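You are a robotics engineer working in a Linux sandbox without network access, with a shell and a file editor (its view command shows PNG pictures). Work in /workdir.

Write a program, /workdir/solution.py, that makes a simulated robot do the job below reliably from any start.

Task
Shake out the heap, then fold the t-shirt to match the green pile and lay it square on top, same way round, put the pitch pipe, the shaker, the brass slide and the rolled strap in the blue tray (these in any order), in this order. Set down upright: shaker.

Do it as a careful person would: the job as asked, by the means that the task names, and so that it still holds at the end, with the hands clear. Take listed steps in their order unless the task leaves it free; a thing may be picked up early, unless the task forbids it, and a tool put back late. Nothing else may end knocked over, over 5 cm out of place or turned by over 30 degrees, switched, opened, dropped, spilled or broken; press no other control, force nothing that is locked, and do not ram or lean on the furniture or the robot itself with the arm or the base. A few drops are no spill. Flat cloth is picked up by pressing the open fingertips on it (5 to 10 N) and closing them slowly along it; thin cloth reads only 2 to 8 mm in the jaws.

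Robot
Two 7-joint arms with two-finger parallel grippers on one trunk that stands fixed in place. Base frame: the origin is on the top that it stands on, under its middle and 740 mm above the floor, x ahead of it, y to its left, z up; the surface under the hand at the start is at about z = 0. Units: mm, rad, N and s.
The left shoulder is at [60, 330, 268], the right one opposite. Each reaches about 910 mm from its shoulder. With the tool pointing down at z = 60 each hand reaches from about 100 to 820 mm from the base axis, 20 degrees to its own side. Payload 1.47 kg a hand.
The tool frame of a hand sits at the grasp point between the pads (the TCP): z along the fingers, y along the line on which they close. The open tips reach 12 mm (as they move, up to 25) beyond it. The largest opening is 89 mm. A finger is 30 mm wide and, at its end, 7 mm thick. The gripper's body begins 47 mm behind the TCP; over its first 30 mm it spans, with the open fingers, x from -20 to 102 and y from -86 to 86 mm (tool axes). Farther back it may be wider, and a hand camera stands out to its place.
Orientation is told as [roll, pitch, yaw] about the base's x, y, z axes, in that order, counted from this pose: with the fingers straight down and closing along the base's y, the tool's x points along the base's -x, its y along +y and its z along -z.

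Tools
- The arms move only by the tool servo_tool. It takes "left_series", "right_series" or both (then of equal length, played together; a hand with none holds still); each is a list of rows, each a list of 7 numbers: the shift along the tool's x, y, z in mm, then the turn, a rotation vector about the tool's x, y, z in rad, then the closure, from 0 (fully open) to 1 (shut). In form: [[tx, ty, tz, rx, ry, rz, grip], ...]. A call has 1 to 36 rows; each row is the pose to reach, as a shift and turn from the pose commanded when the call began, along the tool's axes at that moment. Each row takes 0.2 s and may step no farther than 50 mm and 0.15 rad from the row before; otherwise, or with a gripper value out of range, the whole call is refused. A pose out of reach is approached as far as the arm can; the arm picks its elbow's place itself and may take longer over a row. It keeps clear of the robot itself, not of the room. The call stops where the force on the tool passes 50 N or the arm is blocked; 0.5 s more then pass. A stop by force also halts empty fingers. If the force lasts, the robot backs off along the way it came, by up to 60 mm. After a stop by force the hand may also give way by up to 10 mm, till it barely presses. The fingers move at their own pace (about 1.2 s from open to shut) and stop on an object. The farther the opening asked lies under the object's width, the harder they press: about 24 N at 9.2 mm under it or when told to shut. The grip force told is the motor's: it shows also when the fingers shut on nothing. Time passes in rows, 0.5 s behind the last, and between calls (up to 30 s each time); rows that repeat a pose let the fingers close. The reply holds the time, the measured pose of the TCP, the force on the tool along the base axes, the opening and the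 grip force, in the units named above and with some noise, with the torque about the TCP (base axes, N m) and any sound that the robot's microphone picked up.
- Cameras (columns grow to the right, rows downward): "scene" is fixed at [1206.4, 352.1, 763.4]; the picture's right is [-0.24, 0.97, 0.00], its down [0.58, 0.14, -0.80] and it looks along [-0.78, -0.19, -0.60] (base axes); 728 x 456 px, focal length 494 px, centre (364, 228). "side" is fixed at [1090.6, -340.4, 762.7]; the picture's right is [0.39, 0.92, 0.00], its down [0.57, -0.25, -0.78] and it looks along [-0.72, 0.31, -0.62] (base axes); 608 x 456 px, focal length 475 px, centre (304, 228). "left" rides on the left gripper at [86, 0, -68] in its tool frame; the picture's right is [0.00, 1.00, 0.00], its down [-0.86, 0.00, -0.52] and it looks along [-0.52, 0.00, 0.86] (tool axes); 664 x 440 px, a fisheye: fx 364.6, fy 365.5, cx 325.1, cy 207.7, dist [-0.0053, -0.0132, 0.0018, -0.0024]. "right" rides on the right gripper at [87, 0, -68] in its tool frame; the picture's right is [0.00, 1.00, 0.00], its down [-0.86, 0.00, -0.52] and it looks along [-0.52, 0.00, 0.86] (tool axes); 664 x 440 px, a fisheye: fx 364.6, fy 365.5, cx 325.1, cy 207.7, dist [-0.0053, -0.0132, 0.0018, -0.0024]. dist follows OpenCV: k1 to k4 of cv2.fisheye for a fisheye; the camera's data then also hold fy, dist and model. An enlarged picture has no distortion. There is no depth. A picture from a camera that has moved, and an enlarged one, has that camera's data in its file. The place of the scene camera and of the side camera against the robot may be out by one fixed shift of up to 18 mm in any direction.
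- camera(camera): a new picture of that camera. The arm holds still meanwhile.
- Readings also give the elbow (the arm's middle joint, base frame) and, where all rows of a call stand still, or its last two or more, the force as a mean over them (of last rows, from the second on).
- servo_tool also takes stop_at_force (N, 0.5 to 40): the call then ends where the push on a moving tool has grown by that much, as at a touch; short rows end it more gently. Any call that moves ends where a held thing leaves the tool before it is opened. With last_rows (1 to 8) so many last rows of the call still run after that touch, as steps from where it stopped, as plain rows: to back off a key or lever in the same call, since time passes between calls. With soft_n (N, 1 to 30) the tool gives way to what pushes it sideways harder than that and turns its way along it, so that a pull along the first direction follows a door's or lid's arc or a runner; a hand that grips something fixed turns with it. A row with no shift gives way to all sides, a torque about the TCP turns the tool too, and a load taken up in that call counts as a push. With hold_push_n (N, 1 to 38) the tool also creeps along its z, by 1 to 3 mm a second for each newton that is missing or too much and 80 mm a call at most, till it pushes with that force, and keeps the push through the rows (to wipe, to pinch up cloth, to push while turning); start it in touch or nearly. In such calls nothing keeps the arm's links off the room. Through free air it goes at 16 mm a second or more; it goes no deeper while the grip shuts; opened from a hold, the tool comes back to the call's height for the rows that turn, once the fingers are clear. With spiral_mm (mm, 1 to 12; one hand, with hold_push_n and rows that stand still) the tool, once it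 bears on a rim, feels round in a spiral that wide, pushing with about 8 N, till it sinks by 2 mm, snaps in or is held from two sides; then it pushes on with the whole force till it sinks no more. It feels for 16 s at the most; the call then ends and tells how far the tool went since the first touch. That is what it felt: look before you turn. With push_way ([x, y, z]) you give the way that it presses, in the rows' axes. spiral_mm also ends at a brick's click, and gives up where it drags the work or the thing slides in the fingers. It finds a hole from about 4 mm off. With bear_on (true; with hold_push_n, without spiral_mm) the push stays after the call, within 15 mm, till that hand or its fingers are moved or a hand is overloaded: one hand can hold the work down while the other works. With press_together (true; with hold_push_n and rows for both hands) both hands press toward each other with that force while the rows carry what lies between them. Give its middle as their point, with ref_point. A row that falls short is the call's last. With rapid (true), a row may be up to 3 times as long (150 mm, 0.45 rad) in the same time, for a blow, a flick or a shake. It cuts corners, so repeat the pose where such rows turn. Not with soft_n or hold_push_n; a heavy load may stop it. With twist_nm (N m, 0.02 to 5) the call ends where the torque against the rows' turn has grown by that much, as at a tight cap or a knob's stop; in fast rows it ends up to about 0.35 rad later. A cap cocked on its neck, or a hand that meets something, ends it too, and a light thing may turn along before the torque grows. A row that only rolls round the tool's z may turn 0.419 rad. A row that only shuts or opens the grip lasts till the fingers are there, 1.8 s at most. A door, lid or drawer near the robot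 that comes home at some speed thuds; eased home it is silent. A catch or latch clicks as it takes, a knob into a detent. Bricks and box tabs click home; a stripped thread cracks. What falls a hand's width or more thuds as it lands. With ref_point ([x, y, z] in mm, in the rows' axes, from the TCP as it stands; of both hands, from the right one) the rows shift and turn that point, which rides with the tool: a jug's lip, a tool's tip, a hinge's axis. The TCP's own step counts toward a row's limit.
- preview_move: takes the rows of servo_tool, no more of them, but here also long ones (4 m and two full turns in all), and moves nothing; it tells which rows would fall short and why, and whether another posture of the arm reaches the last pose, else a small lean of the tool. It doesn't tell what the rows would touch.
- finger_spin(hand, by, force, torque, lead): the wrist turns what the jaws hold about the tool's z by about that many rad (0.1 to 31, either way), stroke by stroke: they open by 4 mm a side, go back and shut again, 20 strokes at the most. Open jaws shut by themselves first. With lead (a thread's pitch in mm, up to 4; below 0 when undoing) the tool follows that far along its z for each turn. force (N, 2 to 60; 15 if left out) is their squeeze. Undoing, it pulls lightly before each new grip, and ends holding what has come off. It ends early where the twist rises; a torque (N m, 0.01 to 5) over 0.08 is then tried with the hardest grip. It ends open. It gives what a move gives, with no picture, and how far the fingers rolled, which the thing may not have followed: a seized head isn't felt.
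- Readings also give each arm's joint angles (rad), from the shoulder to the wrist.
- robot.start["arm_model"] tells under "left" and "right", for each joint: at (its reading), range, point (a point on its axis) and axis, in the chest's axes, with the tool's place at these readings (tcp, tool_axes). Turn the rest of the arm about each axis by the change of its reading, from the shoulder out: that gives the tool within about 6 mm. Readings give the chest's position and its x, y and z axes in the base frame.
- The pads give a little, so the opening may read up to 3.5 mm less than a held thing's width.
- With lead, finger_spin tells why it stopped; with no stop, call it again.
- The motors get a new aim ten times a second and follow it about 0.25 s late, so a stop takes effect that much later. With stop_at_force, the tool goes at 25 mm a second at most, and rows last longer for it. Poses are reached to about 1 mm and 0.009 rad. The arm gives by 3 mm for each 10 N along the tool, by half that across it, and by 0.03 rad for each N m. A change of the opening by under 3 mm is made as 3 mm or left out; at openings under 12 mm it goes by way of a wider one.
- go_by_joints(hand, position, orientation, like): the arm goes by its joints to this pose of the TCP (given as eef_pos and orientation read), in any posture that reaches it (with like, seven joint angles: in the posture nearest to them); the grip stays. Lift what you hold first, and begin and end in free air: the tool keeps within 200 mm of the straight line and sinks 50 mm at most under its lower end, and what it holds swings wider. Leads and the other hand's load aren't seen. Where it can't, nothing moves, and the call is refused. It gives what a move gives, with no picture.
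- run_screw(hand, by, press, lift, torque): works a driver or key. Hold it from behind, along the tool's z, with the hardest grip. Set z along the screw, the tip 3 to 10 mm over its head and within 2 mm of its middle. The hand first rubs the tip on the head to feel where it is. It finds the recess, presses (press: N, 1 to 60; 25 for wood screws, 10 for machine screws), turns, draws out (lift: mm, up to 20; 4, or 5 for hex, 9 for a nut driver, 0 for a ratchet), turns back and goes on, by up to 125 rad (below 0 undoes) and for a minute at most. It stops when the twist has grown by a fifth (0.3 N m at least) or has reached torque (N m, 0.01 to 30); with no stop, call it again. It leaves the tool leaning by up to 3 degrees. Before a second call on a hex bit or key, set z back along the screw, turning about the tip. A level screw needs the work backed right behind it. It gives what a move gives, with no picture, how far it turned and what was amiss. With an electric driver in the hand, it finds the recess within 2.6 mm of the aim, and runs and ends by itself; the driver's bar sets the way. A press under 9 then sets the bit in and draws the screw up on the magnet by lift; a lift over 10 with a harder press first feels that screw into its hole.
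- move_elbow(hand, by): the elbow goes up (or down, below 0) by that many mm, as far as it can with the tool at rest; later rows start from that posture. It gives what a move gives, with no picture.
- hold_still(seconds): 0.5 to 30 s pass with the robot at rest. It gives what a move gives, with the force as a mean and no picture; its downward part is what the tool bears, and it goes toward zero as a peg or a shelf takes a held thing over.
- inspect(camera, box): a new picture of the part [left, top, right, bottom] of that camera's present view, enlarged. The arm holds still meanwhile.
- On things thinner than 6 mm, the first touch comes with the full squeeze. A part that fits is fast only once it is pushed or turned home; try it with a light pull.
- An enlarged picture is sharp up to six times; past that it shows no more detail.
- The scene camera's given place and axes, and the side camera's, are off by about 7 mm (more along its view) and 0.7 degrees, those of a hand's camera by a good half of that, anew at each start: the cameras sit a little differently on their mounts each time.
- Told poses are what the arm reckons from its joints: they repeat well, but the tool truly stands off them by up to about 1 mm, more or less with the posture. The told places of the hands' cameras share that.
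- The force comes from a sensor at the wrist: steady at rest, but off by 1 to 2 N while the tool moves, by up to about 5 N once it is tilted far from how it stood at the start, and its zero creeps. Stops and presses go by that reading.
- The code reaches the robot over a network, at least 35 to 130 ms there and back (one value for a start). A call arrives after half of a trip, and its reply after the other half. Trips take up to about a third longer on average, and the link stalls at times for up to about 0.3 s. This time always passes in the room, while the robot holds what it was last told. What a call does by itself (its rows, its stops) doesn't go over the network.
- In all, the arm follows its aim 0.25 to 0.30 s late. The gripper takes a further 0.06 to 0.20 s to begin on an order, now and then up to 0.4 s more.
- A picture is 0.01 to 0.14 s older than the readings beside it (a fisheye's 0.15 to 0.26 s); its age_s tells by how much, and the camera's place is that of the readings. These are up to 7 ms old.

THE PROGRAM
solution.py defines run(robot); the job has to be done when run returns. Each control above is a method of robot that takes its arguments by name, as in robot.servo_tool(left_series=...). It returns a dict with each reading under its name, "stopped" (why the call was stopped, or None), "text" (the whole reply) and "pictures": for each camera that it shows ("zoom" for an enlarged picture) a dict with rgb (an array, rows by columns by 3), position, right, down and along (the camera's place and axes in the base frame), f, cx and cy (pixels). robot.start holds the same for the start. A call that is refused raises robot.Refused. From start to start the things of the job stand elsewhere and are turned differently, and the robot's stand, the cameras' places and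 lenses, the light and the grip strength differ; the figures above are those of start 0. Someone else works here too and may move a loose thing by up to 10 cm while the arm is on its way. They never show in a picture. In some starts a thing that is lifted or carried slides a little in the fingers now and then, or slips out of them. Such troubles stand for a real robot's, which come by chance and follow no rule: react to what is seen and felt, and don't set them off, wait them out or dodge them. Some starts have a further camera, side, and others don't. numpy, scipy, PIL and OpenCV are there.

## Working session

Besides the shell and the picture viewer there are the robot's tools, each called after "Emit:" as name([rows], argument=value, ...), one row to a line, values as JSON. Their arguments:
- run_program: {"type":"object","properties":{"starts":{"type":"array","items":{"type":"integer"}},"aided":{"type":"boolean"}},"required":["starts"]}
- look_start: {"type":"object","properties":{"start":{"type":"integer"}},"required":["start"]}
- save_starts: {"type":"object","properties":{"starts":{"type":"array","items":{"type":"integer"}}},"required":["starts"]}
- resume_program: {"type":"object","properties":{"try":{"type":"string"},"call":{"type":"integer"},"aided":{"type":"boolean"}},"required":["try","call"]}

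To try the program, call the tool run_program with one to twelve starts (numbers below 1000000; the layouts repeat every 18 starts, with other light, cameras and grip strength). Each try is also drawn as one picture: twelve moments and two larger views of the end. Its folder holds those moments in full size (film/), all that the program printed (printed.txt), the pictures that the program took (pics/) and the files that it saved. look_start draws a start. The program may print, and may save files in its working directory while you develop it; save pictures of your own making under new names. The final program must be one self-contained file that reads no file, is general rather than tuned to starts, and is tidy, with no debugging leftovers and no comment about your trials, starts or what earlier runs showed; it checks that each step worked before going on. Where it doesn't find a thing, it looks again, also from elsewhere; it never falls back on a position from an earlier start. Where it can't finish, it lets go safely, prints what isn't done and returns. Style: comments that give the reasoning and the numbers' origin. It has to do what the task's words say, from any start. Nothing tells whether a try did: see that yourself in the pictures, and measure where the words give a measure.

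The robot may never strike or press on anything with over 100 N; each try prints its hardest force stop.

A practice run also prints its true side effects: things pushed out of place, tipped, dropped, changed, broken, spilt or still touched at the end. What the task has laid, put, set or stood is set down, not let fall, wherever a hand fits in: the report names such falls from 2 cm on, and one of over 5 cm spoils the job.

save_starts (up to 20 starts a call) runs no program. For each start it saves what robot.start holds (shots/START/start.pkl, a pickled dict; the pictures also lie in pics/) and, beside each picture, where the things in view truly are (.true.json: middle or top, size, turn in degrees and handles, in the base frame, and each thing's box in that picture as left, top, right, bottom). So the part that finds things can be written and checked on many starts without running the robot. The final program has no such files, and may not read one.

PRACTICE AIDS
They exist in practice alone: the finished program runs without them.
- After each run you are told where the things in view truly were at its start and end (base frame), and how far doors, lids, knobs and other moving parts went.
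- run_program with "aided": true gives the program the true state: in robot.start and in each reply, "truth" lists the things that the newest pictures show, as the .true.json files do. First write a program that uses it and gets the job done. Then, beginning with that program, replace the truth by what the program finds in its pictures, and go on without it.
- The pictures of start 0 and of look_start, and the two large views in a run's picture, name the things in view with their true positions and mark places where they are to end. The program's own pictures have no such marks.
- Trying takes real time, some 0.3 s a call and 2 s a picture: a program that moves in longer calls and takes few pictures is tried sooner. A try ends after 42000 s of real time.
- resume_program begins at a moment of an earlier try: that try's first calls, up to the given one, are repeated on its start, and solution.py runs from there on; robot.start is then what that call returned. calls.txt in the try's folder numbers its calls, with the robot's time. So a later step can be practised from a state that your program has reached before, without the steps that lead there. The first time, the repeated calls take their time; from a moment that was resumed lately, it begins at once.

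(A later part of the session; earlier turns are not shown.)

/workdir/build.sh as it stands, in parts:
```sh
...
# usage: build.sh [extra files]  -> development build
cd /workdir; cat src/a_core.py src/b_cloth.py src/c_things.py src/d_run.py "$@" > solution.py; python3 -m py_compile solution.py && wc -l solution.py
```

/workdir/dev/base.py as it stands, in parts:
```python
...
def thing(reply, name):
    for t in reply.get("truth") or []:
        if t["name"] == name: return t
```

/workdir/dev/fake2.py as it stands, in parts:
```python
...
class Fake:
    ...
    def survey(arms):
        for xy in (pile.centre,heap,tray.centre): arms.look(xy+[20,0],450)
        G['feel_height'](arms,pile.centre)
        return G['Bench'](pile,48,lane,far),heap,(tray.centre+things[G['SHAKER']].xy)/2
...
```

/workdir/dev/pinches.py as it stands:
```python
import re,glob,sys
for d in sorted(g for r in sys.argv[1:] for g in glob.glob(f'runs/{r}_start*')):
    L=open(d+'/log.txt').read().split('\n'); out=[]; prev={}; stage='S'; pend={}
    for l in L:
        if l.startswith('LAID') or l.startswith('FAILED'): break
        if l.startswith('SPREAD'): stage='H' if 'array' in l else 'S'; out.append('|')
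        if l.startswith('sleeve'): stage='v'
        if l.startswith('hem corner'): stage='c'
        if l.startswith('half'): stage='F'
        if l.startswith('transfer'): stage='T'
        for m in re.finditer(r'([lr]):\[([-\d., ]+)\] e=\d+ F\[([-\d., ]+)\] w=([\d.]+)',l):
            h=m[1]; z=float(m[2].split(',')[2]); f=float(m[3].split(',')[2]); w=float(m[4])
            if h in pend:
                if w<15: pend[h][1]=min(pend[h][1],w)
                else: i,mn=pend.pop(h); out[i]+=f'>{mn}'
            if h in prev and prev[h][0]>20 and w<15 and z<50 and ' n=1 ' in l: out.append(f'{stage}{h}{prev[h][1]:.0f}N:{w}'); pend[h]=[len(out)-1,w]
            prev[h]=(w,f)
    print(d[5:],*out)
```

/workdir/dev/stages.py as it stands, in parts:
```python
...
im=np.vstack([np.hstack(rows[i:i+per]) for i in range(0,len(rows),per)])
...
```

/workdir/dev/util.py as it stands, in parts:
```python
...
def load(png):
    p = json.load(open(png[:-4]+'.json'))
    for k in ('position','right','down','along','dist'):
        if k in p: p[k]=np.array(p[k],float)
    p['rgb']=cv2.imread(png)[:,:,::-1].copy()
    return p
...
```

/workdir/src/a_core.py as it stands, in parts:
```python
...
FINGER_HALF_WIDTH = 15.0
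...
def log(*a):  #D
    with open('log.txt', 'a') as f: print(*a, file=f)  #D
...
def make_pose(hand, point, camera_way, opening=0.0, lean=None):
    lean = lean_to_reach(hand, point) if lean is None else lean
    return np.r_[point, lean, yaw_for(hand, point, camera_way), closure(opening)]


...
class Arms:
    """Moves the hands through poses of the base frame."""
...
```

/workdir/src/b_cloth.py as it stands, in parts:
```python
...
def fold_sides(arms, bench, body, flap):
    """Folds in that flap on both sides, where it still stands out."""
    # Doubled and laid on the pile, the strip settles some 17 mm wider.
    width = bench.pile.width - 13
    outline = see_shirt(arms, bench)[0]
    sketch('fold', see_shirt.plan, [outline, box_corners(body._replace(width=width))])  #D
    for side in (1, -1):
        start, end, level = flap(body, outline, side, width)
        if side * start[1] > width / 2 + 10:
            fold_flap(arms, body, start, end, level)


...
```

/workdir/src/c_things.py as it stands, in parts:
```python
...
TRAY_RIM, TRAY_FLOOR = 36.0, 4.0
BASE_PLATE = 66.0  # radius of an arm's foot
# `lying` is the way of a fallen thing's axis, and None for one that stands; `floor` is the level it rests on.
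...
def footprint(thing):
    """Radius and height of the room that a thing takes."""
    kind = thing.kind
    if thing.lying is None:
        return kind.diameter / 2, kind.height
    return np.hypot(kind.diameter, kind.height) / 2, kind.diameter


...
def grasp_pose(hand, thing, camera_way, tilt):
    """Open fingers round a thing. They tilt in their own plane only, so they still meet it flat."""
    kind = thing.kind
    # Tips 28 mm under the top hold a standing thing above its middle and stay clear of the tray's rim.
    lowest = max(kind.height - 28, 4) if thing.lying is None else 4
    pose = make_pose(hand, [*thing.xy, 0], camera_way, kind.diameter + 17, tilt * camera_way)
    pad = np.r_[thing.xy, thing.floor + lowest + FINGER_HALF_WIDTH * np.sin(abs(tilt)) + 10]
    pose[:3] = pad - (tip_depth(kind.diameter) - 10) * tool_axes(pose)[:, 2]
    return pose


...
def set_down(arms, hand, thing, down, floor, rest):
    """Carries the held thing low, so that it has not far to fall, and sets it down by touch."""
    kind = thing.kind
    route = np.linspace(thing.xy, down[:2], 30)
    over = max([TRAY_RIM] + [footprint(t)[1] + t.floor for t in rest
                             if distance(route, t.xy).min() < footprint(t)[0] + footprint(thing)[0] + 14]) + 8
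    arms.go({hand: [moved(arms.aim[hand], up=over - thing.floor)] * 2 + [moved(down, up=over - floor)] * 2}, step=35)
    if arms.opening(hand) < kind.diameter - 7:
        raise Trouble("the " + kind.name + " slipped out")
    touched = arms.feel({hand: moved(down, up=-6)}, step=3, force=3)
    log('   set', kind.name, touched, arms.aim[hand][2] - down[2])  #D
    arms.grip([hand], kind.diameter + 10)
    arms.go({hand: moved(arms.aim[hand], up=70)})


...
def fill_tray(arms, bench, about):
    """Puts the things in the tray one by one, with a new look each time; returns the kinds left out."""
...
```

View /workdir/viz/f.jpg

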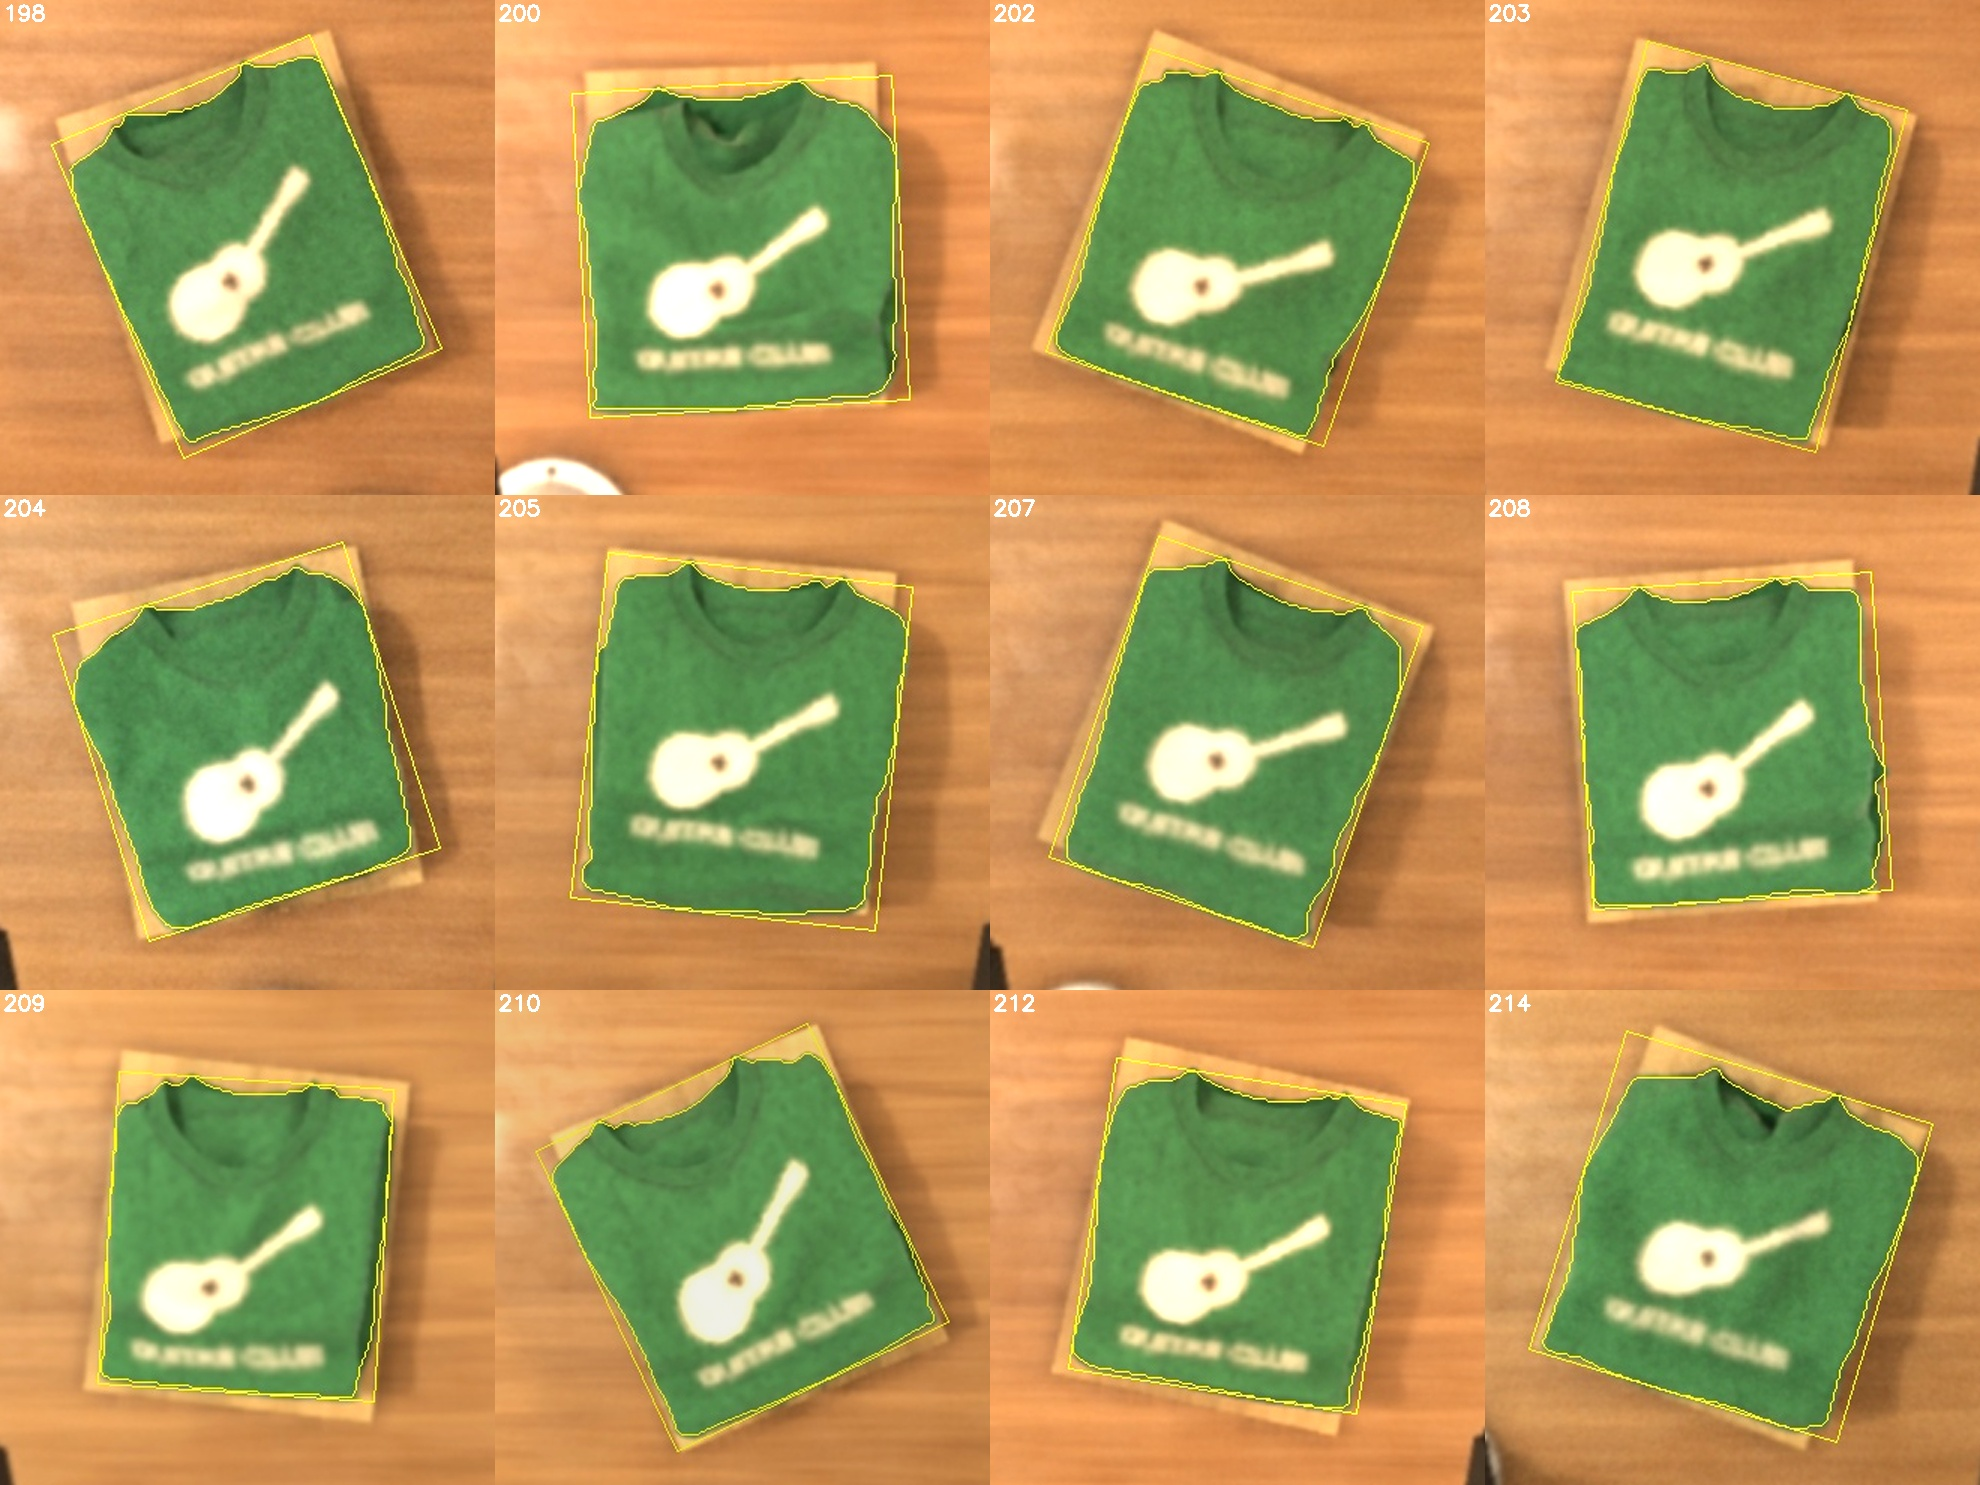

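```bash
cd /workdir && grep -H "^   set " runs/0*_start*/log.txt | awk '{v=$NF; if (v>3||v<-3) print $0}' | sed -E 's/runs.//; s/.log.txt//; s/(\.[0-9])[0-9]+/\1/' ; grep -h "^   set " runs/0*_start*/log.txt | wc -l; echo; grep -H -B3 "TROUBLE.*left the tool" runs/0*_start*/log.txt | grep -E "left the tool;" | grep -v TROUBLE | sed -E 's/runs.//; s/.log.txt//; s/wall=[0-9]+ //' | cut -c1-150; echo; grep -B6 -A12 "TROUBLE" runs/020_start202/log.txt | grep -v -E "SKETCH|   err" | sed -E 's/ r:\[[^E]*E\[[^]]*\]//; s/wall=[0-9]+ //' | cut -c1-190; echo;  grep -B7 -A12 "TROUBLE" runs/020_start200/log.txt | grep -v -E "SKETCH|   err" | sed -E 's/ r:\[[^E]*E\[[^]]*\]//; s/wall=[0-9]+ //' | cut -c1-190
```

```text
012_start52:   set pitch pipe True 3.8
016_start149:   set shaker True -3.4
016_start153:   set pitch pipe True 4.5
016_start155:   set shaker True 3.7
016_start155:   set pitch pipe True 3.0
016_start156:   set pitch pipe True 3.9
016_start156:   set shaker True 5.8
016_start160:   set shaker True 5.1
020_start208:   set shaker True 19.2
020_start209:   set pitch pipe True 4.2
020_start212:   set shaker True 4.1
231

012_start23-  t=34.8 dt=1.5 n=10  l:[343.6, 405.4, 91.4] e=147 F[0.5, 0.3, -0.3] w=0.0 stopped in row 5 (left hand): the held thing left the tool; the
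012_start25-  t=27.8 dt=1.4 n=9  l:[293.1, 652.3, 91.0] e=135 F[-0.1, 0.2, 0.0] w=0.0 stopped in row 5 (left hand): the held thing left the tool; the 
012_start25-  t=39.1 dt=1.5 n=9  l:[312.4, 652.0, 90.9] e=117 F[0.1, 0.0, 0.2] w=0.0 stopped in row 5 (left hand): the held thing left the tool; the c
014_start133-  t=251.1 dt=1.5 n=11  l:[185.4, 626.9, 92.8] e=176 F[0.0, -0.1, 0.4] w=0.0 stopped in row 5 (left hand): the held thing left the tool; t
014_start133-  t=265.1 dt=1.3 n=18  l:[161.2, 588.1, 79.0] e=212 F[-0.2, -0.2, 0.4] w=0.0 stopped in row 5 (left hand): the held thing left the tool; 
016_start149-  t=275.4 dt=2.3 n=10  l:[396.2, 376.5, 94.9] e=25 F[0.1, 0.2, -0.3] w=0.0 stopped in row 9 (left hand): the held thing left the tool; th
016_start149-  t=290.1 dt=2.1 n=20  l:[390.7, 216.2, 78.4] e=233 F[0.8, 0.2, -0.2] w=5.6 stopped in row 9 (left hand): the held thing left the tool; t
020_start202-  t=215.8 dt=2.5 n=10  l:[474.0, 458.8, 91.5] e=1 F[-0.2, -0.3, -0.1] w=0.0 E[132, 372, 553] stopped in row 10 (left hand): the held thin

  t=208.1 dt=1.8 n=3 {'rapid': True} l:[302.0, 527.6, 147.6] e=2 F[-0.4, -0.2, 0.0] w=42.2 E[32, 247, 553]
   there brass slide 0.91
  t=209.3 dt=1.2 n=2  l:[302.1, 527.6, 84.8] e=1 F[-0.7, -0.3, -0.4] w=42.2 E[59, 290, 562]
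  t=211.6 dt=2.3 n=8 {'stop_at_force': 6} l:[302.1, 527.8, 47.7] e=2 F[-0.6, -0.2, 0.0] w=42.2 E[81, 325, 564]
  t=213.3 dt=1.7 n=1  l:[302.2, 527.8, 47.2] e=2 F[-0.4, 0.0, 0.0] w=25.0 E[81, 326, 565]
  t=215.8 dt=2.5 n=10  l:[474.0, 458.8, 91.5] e=1 F[-0.2, -0.3, -0.1] w=0.0 E[132, 372, 553] stopped in row 10 (left hand): the held thing left the tool; the commanded pose is now the measur
TROUBLE a move was stopped: stopped in row 10 (left hand): the held thing left the tool; the commanded pose is now the measured one
  t=217.2 dt=1.4 n=4 {'rapid': True} l:[330.2, 580.4, 379.5] e=1 F[-0.9, 0.0, -0.3] w=75.2 E[40, 275, 560]
  t=223.9 dt=1.5 n=4 {'rapid': True} l:[325.7, 470.9, 355.6] e=0 F[-0.3, 0.0, -0.3] w=88.3 E[-94, 218, 496]
   see ('pitch', 0.5, [226.0, 508.0], None) ('shake', 0.7, [235.0, 416.0], None) ('rolle', 0.5, [309.0, 446.0], None)
  t=225.7 dt=1.8 n=4 {'rapid': True} l:[265.0, 640.8, 355.8] e=1 F[0.1, 0.2, -0.2] w=88.3 E[-39, 275, 543]
   see ('pitch', 0.7, [228.0, 507.0], None) ('shake', 0.7, [238.0, 415.0], None) ('brass', 1.2, [424.0, 486.0], None) ('rolle', 0.6, [310.0, 448.0], None)
grasp rolled strap 7.5 [1. 0.] 0 28.6
  t=227.8 dt=2.1 n=4 {'rapid': True} l:[310.0, 445.0, 135.4] e=1 F[-0.5, -0.4, 0.0] w=62.4 E[-30, 259, 541]
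   there rolled strap 0.97

grasp pitch pipe 2.9 [1. 0.] -0.35 15.8
  t=259.6 dt=1.9 n=4 {'rapid': True} l:[190.3, 268.6, 131.2] e=0 F[0.0, -0.4, 0.4] w=68.8 E[-33, 551, 442]
   there pitch pipe 0.73
  t=261.2 dt=1.6 n=2  l:[190.3, 269.4, 52.1] e=1 F[0.0, -0.3, 0.3] w=68.8 E[-19, 441, 532]
  t=262.8 dt=1.6 n=5 {'stop_at_force': 6} l:[191.0, 268.7, 30.4] e=1 F[0.1, -0.4, 0.5] w=68.8 E[6, 410, 550]
  t=264.7 dt=1.9 n=1  l:[190.5, 268.7, 30.7] e=0 F[-0.2, -0.1, 0.4] w=0.0 E[5, 411, 548]
TROUBLE the pitch pipe was missed
  t=266.5 dt=1.8 n=6 {'rapid': True} l:[330.1, 579.1, 379.6] e=1 F[0.3, 0.0, 0.4] w=79.6 E[-57, 499, 483]
  t=273.6 dt=1.7 n=5 {'rapid': True} l:[306.0, 264.2, 356.0] e=1 F[-0.5, 1.3, 0.4] w=88.4 E[-178, 342, 447]
   see ('pitch', 0.4, [257.0, 265.0], None) ('shake', 0.5, [365.0, 231.0], None) ('rolle', 0.5, [360.0, 297.0], None)
  t=276.0 dt=2.4 n=4 {'rapid': True} l:[247.6, 434.0, 356.9] e=1 F[0.0, 1.0, 0.1] w=88.4 E[-208, 335, 396]
   see ('pitch', 0.5, [259.0, 264.0], None) ('pitch', 3.7, [52.0, 592.0], None) ('shake', 0.7, [367.0, 233.0], None) ('brass', 3.8, [107.0, 602.0], array([0., 1.])) ('brass', 1.0, [441.0, 23
grasp pitch pipe 7.4 [1. 0.] 0 17.7
  t=278.6 dt=2.6 n=4 {'rapid': True} l:[256.4, 264.8, 127.0] e=1 F[0.0, 0.3, 0.2] w=69.2 E[-139, 361, 487]
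   there pitch pipe 0.79
```

```bash
cd /workdir && python3 - <<'EOF'
import re,glob
import numpy as np
rows=[]
for d in sorted(glob.glob('runs/017_start*')+glob.glob('runs/020_start*')):
    t=open(d+'/log.txt').read()
    def lw(k):
        m=re.search(k+r' .*?length=([\d.]+), width=([\d.]+)',t); return (round(float(m[1])),round(float(m[2]))) if m else None
    m=re.search(r'STRIP .*(\[\[.*\]\])',t)
    if not lw('LAID'): continue
    prof=[a-b for a,b in eval(m[1])]
    sl=[round(abs(float(x))) for x in re.findall(r'^sleeve -?1 \[ *[-\d.]+ +([-\d.]+) *\]',t,re.M)]
    print(d[-3:],'body',lw('BODY'),'sleeve',sl,'strip',prof,'packet',lw('PACKET'),'laid',lw('LAID'))
    rows.append(prof+list(lw('PACKET'))+list(lw('LAID')))
rows=np.array(rows); print(rows.mean(0).round(),rows.std(0).round())
EOF
python3 - <<'EOF'
import json,glob
for f in glob.glob('/workdir/shots/0/pics/*scene.true.json'):
    for t in json.load(open(f))['things']:
        if 'shirt' in t['name']: print({k:v for k,v in t.items() if k!='box'})
EOF
```

```text
181 body (423, 313) sleeve [172, 184] strip [166, 168, 168, 174, 176, 174, 160] packet (242, 195) laid (227, 185)
183 body (437, 322) sleeve [176, 184] strip [154, 158, 160, 166, 158, 158, 146] packet (230, 174) laid (222, 173)
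187 body (442, 321) sleeve [187, 222] strip [166, 170, 166, 168, 168, 166, 160] packet (211, 176) laid (228, 199)
188 body (424, 320) sleeve [185, 198] strip [155, 162, 164, 167, 167, 168, 164] packet (226, 180) laid (231, 181)
190 body (430, 318) sleeve [182, 209] strip [162, 166, 170, 175, 180, 184, 190] packet (230, 189) laid (227, 193)
192 body (431, 315) sleeve [186, 188] strip [164, 170, 171, 176, 180, 172, 168] packet (231, 185) laid (218, 197)
193 body (436, 321) sleeve [224, 184] strip [160, 160, 162, 164, 160, 156, 146] packet (234, 168) laid (212, 181)
195 body (430, 323) sleeve [192, 210] strip [172, 179, 179, 183, 172, 160, 148] packet (212, 196) laid (213, 201)
196 body (431, 324) sleeve [195, 203] strip [153, 168, 169, 170, 168, 168, 163] packet (198, 175) laid (234, 189)
197 body (434, 321) sleeve [220, 215] strip [161, 162, 163, 163, 158, 149, 144] packet (230, 167) laid (226, 187)
198 body (432, 320) sleeve [179, 209] strip [171, 177, 171, 168, 169, 169, 161] packet (226, 178) laid (227, 187)
200 body (405, 316) sleeve [208, 215] strip [180, 180, 184, 186, 192, 186, 164] packet (227, 203) laid (216, 213)
202 body (435, 322) sleeve [217, 217] strip [172, 174, 172, 170, 169, 160, 152] packet (220, 181) laid (213, 196)
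203 body (432, 321) sleeve [216, 183] strip [160, 162, 160, 166, 170, 164, 158] packet (229, 169) laid (236, 179)
204 body (435, 322) sleeve [193, 182] strip [173, 175, 173, 173, 166, 152, 142] packet (222, 184) laid (214, 204)
205 body (432, 320) sleeve [189, 201] strip [177, 178, 179, 179, 186, 181, 171] packet (230, 186) laid (231, 205)
207 body (436, 322) sleeve [220, 202] strip [165, 166, 162, 166, 164, 160, 154] packet (231, 168) laid (226, 186)
208 body (432, 318) sleeve [189, 179] strip [176, 182, 182, 184, 180, 168, 152] packet (218, 194) laid (212, 199)
209 body (433, 316) sleeve [170, 181] strip [162, 164, 164, 166, 172, 170, 158] packet (216, 174) laid (208, 184)
210 body (432, 314) sleeve [185, 199] strip [166, 172, 172, 176, 178, 172, 158] packet (233, 195) laid (220, 200)
212 body (433, 320) sleeve [191, 222] strip [161, 171, 173, 176, 178, 176, 175] packet (223, 185) laid (209, 195)
214 body (422, 321) sleeve [192, 210] strip [172, 182, 182, 184, 182, 176, 164] packet (207, 206) laid (222, 213)
[166. 170. 170. 173. 172. 168. 159. 224. 183. 221. 193.] [ 7.  7.  7.  7.  9. 10. 11. 10. 11.  8. 11.]
{'name': 'green t-shirt', 'centre': [620.0, -365.0, 34.0], 'corners': [[614.0, -474.0, 9.0], [723.0, -385.0, 2.0], [541.0, -265.0, 5.0], [512.0, -349.0, 13.0]], 'top_z': 120.0, 'own_corners': [[551.0, -367.0, 2.0], [607.0, -366.0, 1.0], [652.0, -457.0, 1.0], [558.0, -285.0, 5.0]], 'lies_open': 0.21, 'neck': [712.0, -367.0, 2.0]}
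{'name': 'folded green t-shirt', 'centre': [318.0, -247.0, 39.0], 'size': [189.0, 229.0, 21.0], 'yaw': -71.0, 'tilt': 0, 'foot_top_z': [29.0, 50.0]}
{'name': 'folded green t-shirt', 'centre': [316.0, -242.0, 18.0], 'size': [189.0, 229.0, 21.0], 'yaw': -74.0, 'tilt': 0, 'foot_top_z': [6.0, 30.0]}
{'name': 'shirt board', 'centre': [314.0, -245.0, 4.0], 'size': [220.0, 260.0, 8.0], 'yaw': -73.0, 'tilt': 0, 'foot_top_z': [0.0, 8.0]}
```

```bash
cd /workdir && cat dev/stages.py | head -30; ONLY='fold|near' python3 dev/stages.py 020 viz/s.jpg 200 214 204 205; python3 -c "
import cv2; im=cv2.imread('viz/s.jpg'); print(im.shape); s=1500/max(im.shape); cv2.imwrite('viz/s.jpg',cv2.resize(im,None,fx=s,fy=s,interpolation=cv2.INTER_AREA))"
```

```text
"""usage: stages.py run out starts... : per start a row: spread, folds, packet, laid (cropped at the same scale). env ONLY=regex of sketch names"""
import os,sys,re,glob,cv2,numpy as np
run,out=sys.argv[1],sys.argv[2]
rows=[]
for s in sys.argv[3:]:
    r=run
    if ':' in s: r,s=s.split(':')
    d=f'runs/{r}_start{s}'
    log=open(d+'/log.txt').read().split('\n')
    sk=[]
    for l in log:
        m=re.match(r'SKETCH (\d+) (\w+) \[\s*([-\d.]+)\s+([-\d.]+)\s*\] \((\d+), (\d+)\)',l)
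        if m: sk.append((int(m[1]),m[2],float(m[3]),float(m[4]),int(m[5]),int(m[6])))
    sk=[k for k in sk if k[1] not in('things','tips')]
    last=max([i for i,k in enumerate(sk) if k[1]=='spread'],default=0)
    sk=[k for k in sk[last:] if re.search(os.environ.get('ONLY','.'),k[1])]
    ims=[]
    for n,name,x0,y0,h,w in sk:
        im=cv2.imread(f'{d}/k{n:02d}_{name}.jpg')
        f=im.astype(int); g=np.uint8((f[...,1]>f[...,2]*1.1+5)&(f[...,1]>f[...,0]*1.15))
        g=cv2.morphologyEx(g,cv2.MORPH_OPEN,np.ones((7,7)))
        yel=(f[...,0]<130)&(f[...,1]>170)&(f[...,2]>130)&(f[...,1]>f[...,2]-8)&(f[...,1]<f[...,2]+45)
        cs=[c for c in cv2.findContours(g,cv2.RETR_EXTERNAL,cv2.CHAIN_APPROX_NONE)[0] if cv2.contourArea(c)>8000]
        if not cs: continue
        def score(c):
            m=cv2.drawContours(np.zeros_like(g),[c],-1,1,9)>0
            return (yel&m).sum()
        x,y,cw,ch=cv2.boundingRect(max(cs,key=score)); cy,cx=y+ch//2,x+cw//2
        H=240; W=250 if name in('spread',) else 185 if name=='fold' else 150
        im=cv2.copyMakeBorder(im,H,H,W,W,0)[cy:cy+2*H,cx:cx+2*W]
(1910, 2000, 3)
```

View /workdir/viz/s.jpg

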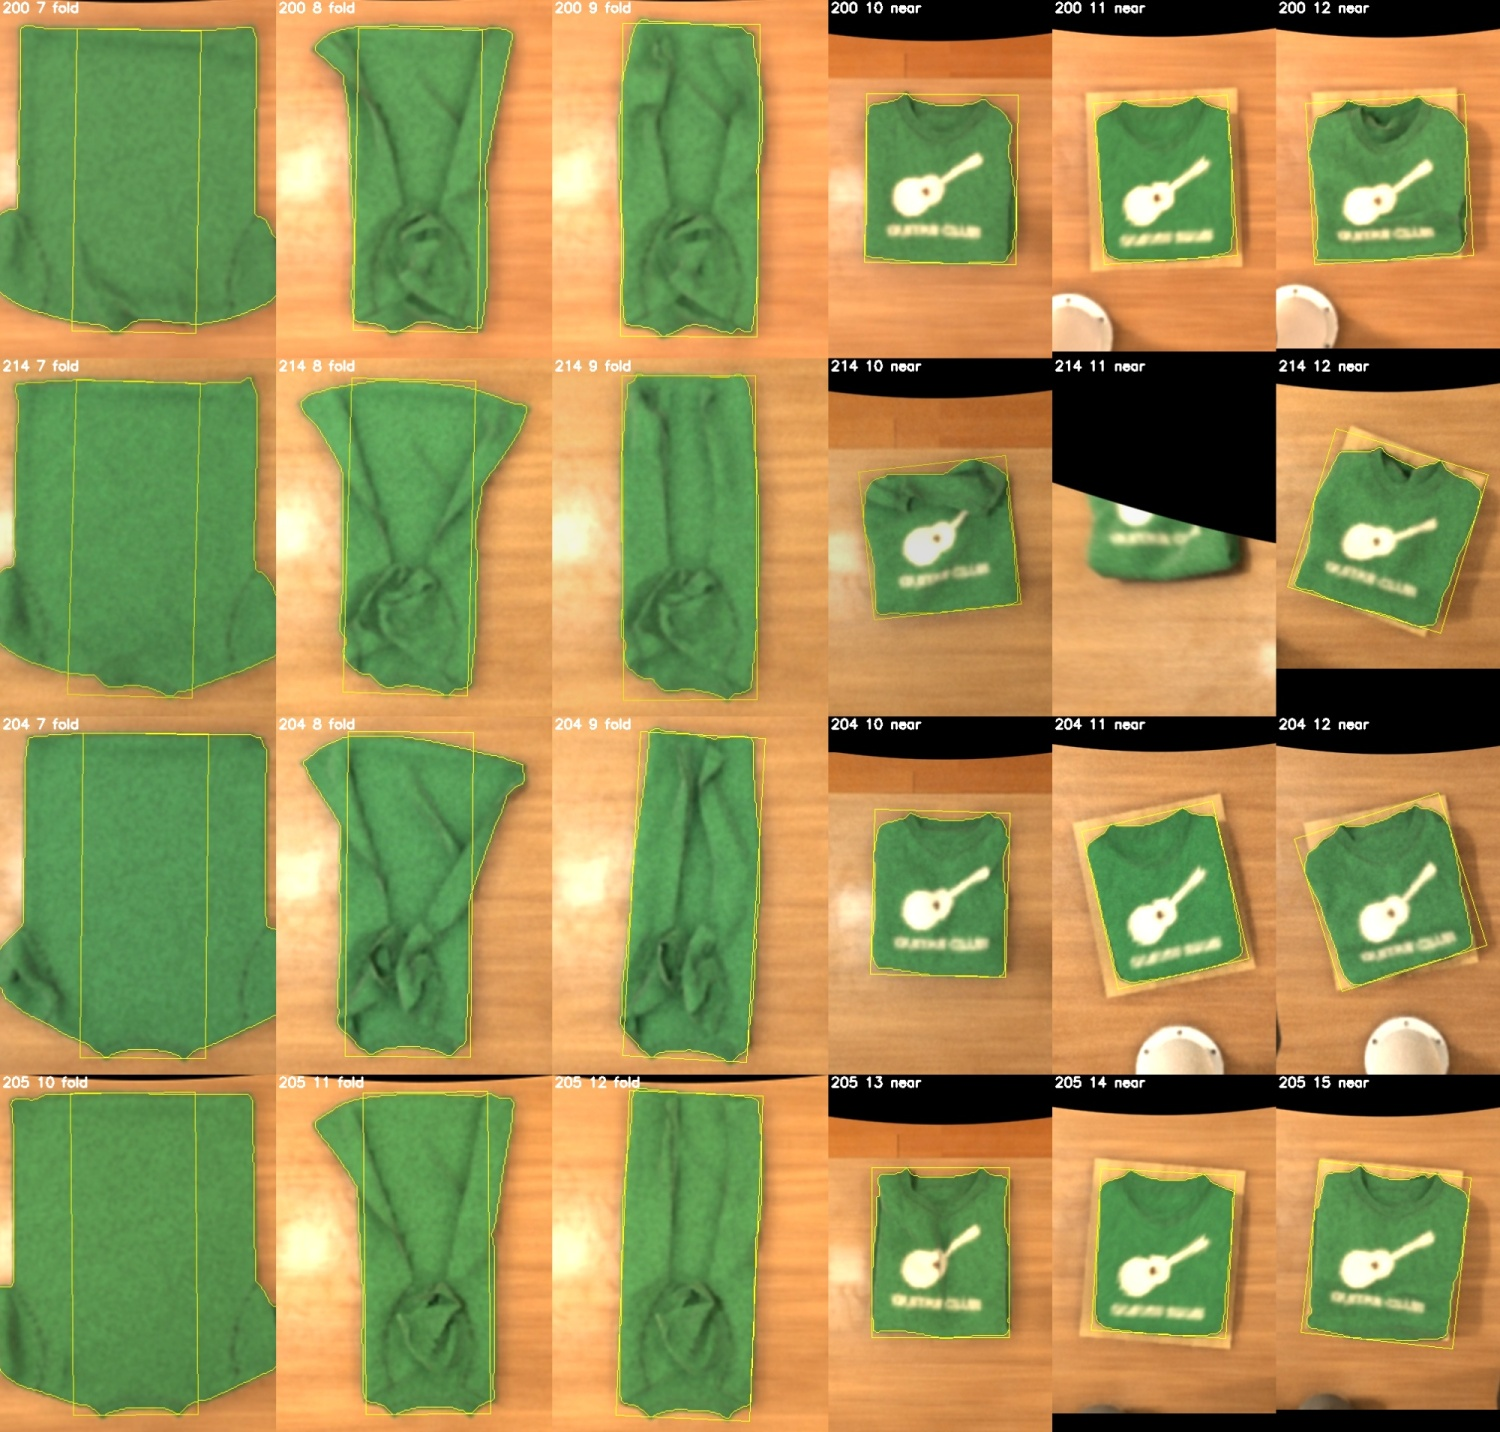

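```bash
cd /workdir && timeout 100 python3 dev/pinches.py 020 | cut -c1-250; cat src/t_things.py; grep -c SPREAD runs/020_start*/log.txt | tr '\n' ' '
```

```text
020_start198 | Sl4N:2.3>2.1 Sr4N:2.1>2.1 | Hl3N:4.0>4.0 Hr4N:2.3>2.3 vl5N:3.6>3.6 vl10N:0.4>0.4 vl9N:1.7>1.7 cl5N:2.3>2.3 cl7N:4.0>4.0 Fl4N:3.6>3.1 Fr4N:6.1>3.6 Tl6N:8.0>8.0 Tr5N:8.4>7.6
020_start200 | Sl4N:2.0>2.0 Sr5N:2.0>2.0 | Hl4N:4.0>3.6 Hr6N:3.6>3.2 vr3N:4.4>2.9 vr4N:2.9>2.9 cr4N:1.6>1.6 cr7N:5.2>4.4 Fl4N:3.6>2.3 Fr5N:6.4>3.2 Tl4N:8.1>7.2 Tr4N:8.8>8.5
020_start202 | Sl5N:1.9>1.6 Sr4N:2.6>1.9 | Hl5N:5.1>5.1 Hr4N:3.2>2.9 vl7N:2.6>2.6 vl7N:2.9>2.9 cl5N:1.3>1.3 cl5N:2.6>2.6 cl6N:3.8>3.5 Fl6N:1.9>1.9 Fr4N:3.2>2.9 Tl5N:8.3>7.7 Tr4N:7.7>7.0
020_start203 | Sl5N:2.1>2.1 Sr3N:2.1>2.1 | Hl5N:4.8>4.8 Hr5N:5.5>5.3 vl9N:3.9>3.7 vr9N:3.7>3.7 cl3N:2.1>2.1 cr5N:5.5>4.8 Fl3N:4.4>4.4 Fr4N:4.8>4.8 Tl5N:8.1>7.6 Tr5N:8.7>8.5
020_start204 | Sl6N:1.9>1.9 Sr8N:1.9>1.5 | Hl5N:4.9>4.6 Hr3N:3.4>3.0 vl7N:2.7>2.7 vr10N:6.5>3.4 cl6N:1.5>1.5 cl5N:4.2>4.2 cl2N:4.6>4.6 Fl4N:1.9>1.9 Fr5N:3.0>3.0 Tl4N:8.0>7.6 Tr7N:6.8>6.5
020_start205 | Sl4N:2.0>2.0 Sr6N:3.3>2.9 | Hl5N:4.0>3.5 Hr6N:2.9>2.9 vl9N:4.4>4.0 vl7N:4.4>4.0 cl4N:1.5>1.5 cl3N:4.4>4.4 cl7N:5.9>2.0 Fl3N:3.3>2.9 Fr4N:4.0>3.3 Tl5N:7.7>7.7 Tr5N:8.4>7.3
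020_start207 | Sl4N:2.4>2.0 Sr4N:2.0>2.0 | Hl5N:4.0>3.6 Hr4N:3.2>3.2 vl5N:4.4>4.0 vr6N:4.8>2.8 cr5N:2.0>2.0 cr5N:4.0>4.0 Fl6N:3.2>3.2 Fr5N:3.6>3.6 Tl6N:7.6>6.4 Tr4N:8.0>7.6
020_start208 | Sr4N:2.5>2.5 | Sl2N:3.6>2.5 Sr3N:5.0>3.2 | Hl4N:3.6>3.2 Hr5N:2.5>2.5 vl10N:2.5>2.5 vr7N:4.0>3.6 cl5N:1.4>1.4 cl5N:4.0>4.0 cr4N:4.3>4.3 Fl4N:3.6>3.2 Fr4N:3.2>2.5 Tl5N:7.9>7.6 Tr5N:8.6>7.9
020_start209 | Sr5N:2.9>2.9 | Sl4N:2.9>2.3 Sr7N:3.2>2.9 | Sl8N:4.9>2.9 Sr5N:4.9>4.1 | Hl4N:4.1>3.5 Hr4N:3.2>3.2 vr9N:5.5>4.9 vr4N:4.3>4.3 cr4N:2.0>2.0 cr4N:3.5>3.2 Fl5N:4.1>2.3 Fr5N:3.5>3.5 Tl6N:8.1>6.7 Tr5N:7.2>6.7
020_start210 | Sr5N:2.5>2.5 | Sl4N:4.0>2.8 Sr4N:4.3>4.0 | Hl4N:4.7>4.3 Hr3N:2.5>2.5 vl7N:3.7>3.7 vr6N:4.3>4.3 cl4N:1.9>1.9 cr3N:3.1>3.1 Fl6N:4.7>1.9 Fr4N:3.7>3.7 Tl4N:6.8>6.5 Tr4N:6.8>6.5
020_start212 | Sl4N:2.5>2.5 Sr4N:2.5>2.5 | Hl6N:4.7>4.7 Hr4N:2.2>2.2 vl8N:4.3>4.3 vr7N:3.6>3.2 cl4N:2.2>2.2 Fl4N:5.8>2.5 Fr4N:4.0>2.5 Tl8N:7.2>6.5 Tr5N:7.2>6.8
020_start214 | Sl4N:2.0>2.0 Sr7N:2.0>1.6 | Hl3N:2.4>2.4 Hr3N:3.2>3.2 vr10N:4.4>4.0 vr7N:3.2>3.2 cr5N:2.0>2.0 cr5N:4.4>2.8 Fl6N:2.8>2.8 Fr4N:2.8>2.8 Tl5N:7.2>6.8 Tr6N:7.6>7.2
def run(robot):
    arms = Arms(robot)
    arms.travel({h: [view_pose(h, np.array([400, SIDE[h] * 380]), 635)] * 2 for h in HANDS})
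    tray, things = find_things(arms.picture('left'))
    plan = Plan(arms.picture('right'), 30)
    pile = max(plan.outlines(plan.green, 12000)[:2], key=box_fill)
    about = (tray.centre + np.mean([t.xy for t in things.values()], 0)) / 2
    arms.calibrate({'left': about, 'right': box_of(pile).centre})
    for hgt in (600, 400):
        plan = Plan(arms.look(box_of(pile).centre + [20, 0], hgt, 'right'), 47, mm=1.0)
        box = box_of(min(plan.outlines(plan.green, 12000), key=lambda c: distance(c.mean(0), pile.mean(0))))
        log('pile', box, round(np.degrees(heading(box.axis)), 1), arms.truth.get('folded green t-shirt'))
    left = fill_tray(arms, 'left', about + [50, 0])
    log('LEFT OUT', left)
    print('left out', left)
runs/020_start198/log.txt:2 runs/020_start200/log.txt:2 runs/020_start202/log.txt:2 runs/020_start203/log.txt:2 runs/020_start204/log.txt:2 runs/020_start205/log.txt:2 runs/020_start207/log.txt:2 runs/020_start208/log.txt:3 runs/020_start209/log.txt:4 runs/020_start210/log.txt:3 runs/020_start212/log.txt:2 runs/020_start214/log.txt:2 
```

```bash
cd /workdir && python3 - <<'EOF'
def sub(path, old, new):
    s = open(path).read()
    assert s.count(old) == 1, (path, old, s.count(old))
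    open(path, 'w').write(s.replace(old, new))
B='src/b_cloth.py'; C='src/c_things.py'
sub(B, '''    # Doubled and laid on the pile, the strip settles some 17 mm wider.
    width = bench.pile.width - 13''', '''    # Doubled and laid on the pile, the strip settles some 20 mm wider.
    width = bench.pile.width - 18''')
sub(C, '''    # Tips 28 mm under the top hold a standing thing above its middle and stay clear of the tray's rim.
    lowest = max(kind.height - 28, 4) if thing.lying is None else 4
    pose = make_pose(hand, [*thing.xy, 0], camera_way, kind.diameter + 17, tilt * camera_way)
    pad = np.r_[thing.xy, thing.floor + lowest + FINGER_HALF_WIDTH * np.sin(abs(tilt)) + 10]
''', '''    # The tips' lowest edge stays 4 mm off the floor, and the pads meet the thing 10 mm above the tips.
    tips = max((kind.height - GRIP_DEPTH) * (thing.lying is None), 4 + FINGER_HALF_WIDTH * np.sin(abs(tilt)))
    pose = make_pose(hand, [*thing.xy, 0], camera_way, kind.diameter + 17, tilt * camera_way)
    pad = np.r_[thing.xy, thing.floor + tips + 10]
''')
sub(C, '''BASE_PLATE = 66.0''', '''# A thing is held by its top 18 mm. Carried 14 mm over the rim, it clears it even after sliding
# nearly out of the fingers, and yet it has no more than 50 mm to fall.
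GRIP_DEPTH, HEADROOM = 18.0, 14.0
BASE_PLATE = 66.0''')
sub(C, "footprint(thing)[0] + 14]) + 8", "footprint(thing)[0] + 14]) + HEADROOM")
open('src/t_things.py','w').write('''

def run(robot):
    arms = Arms(robot)
    bench, heap, about = survey(arms)
    left = fill_tray(arms, bench, about)
    log('LEFT OUT', left)
    print('left out', left)
''')
EOF
./build.sh && timeout 500 python3 dev/fake2.py 0 1 2 5 7 16 | grep -c Done && ./build.sh src/t_things.py
```

```text
1431 solution.py
6
1439 solution.py
```

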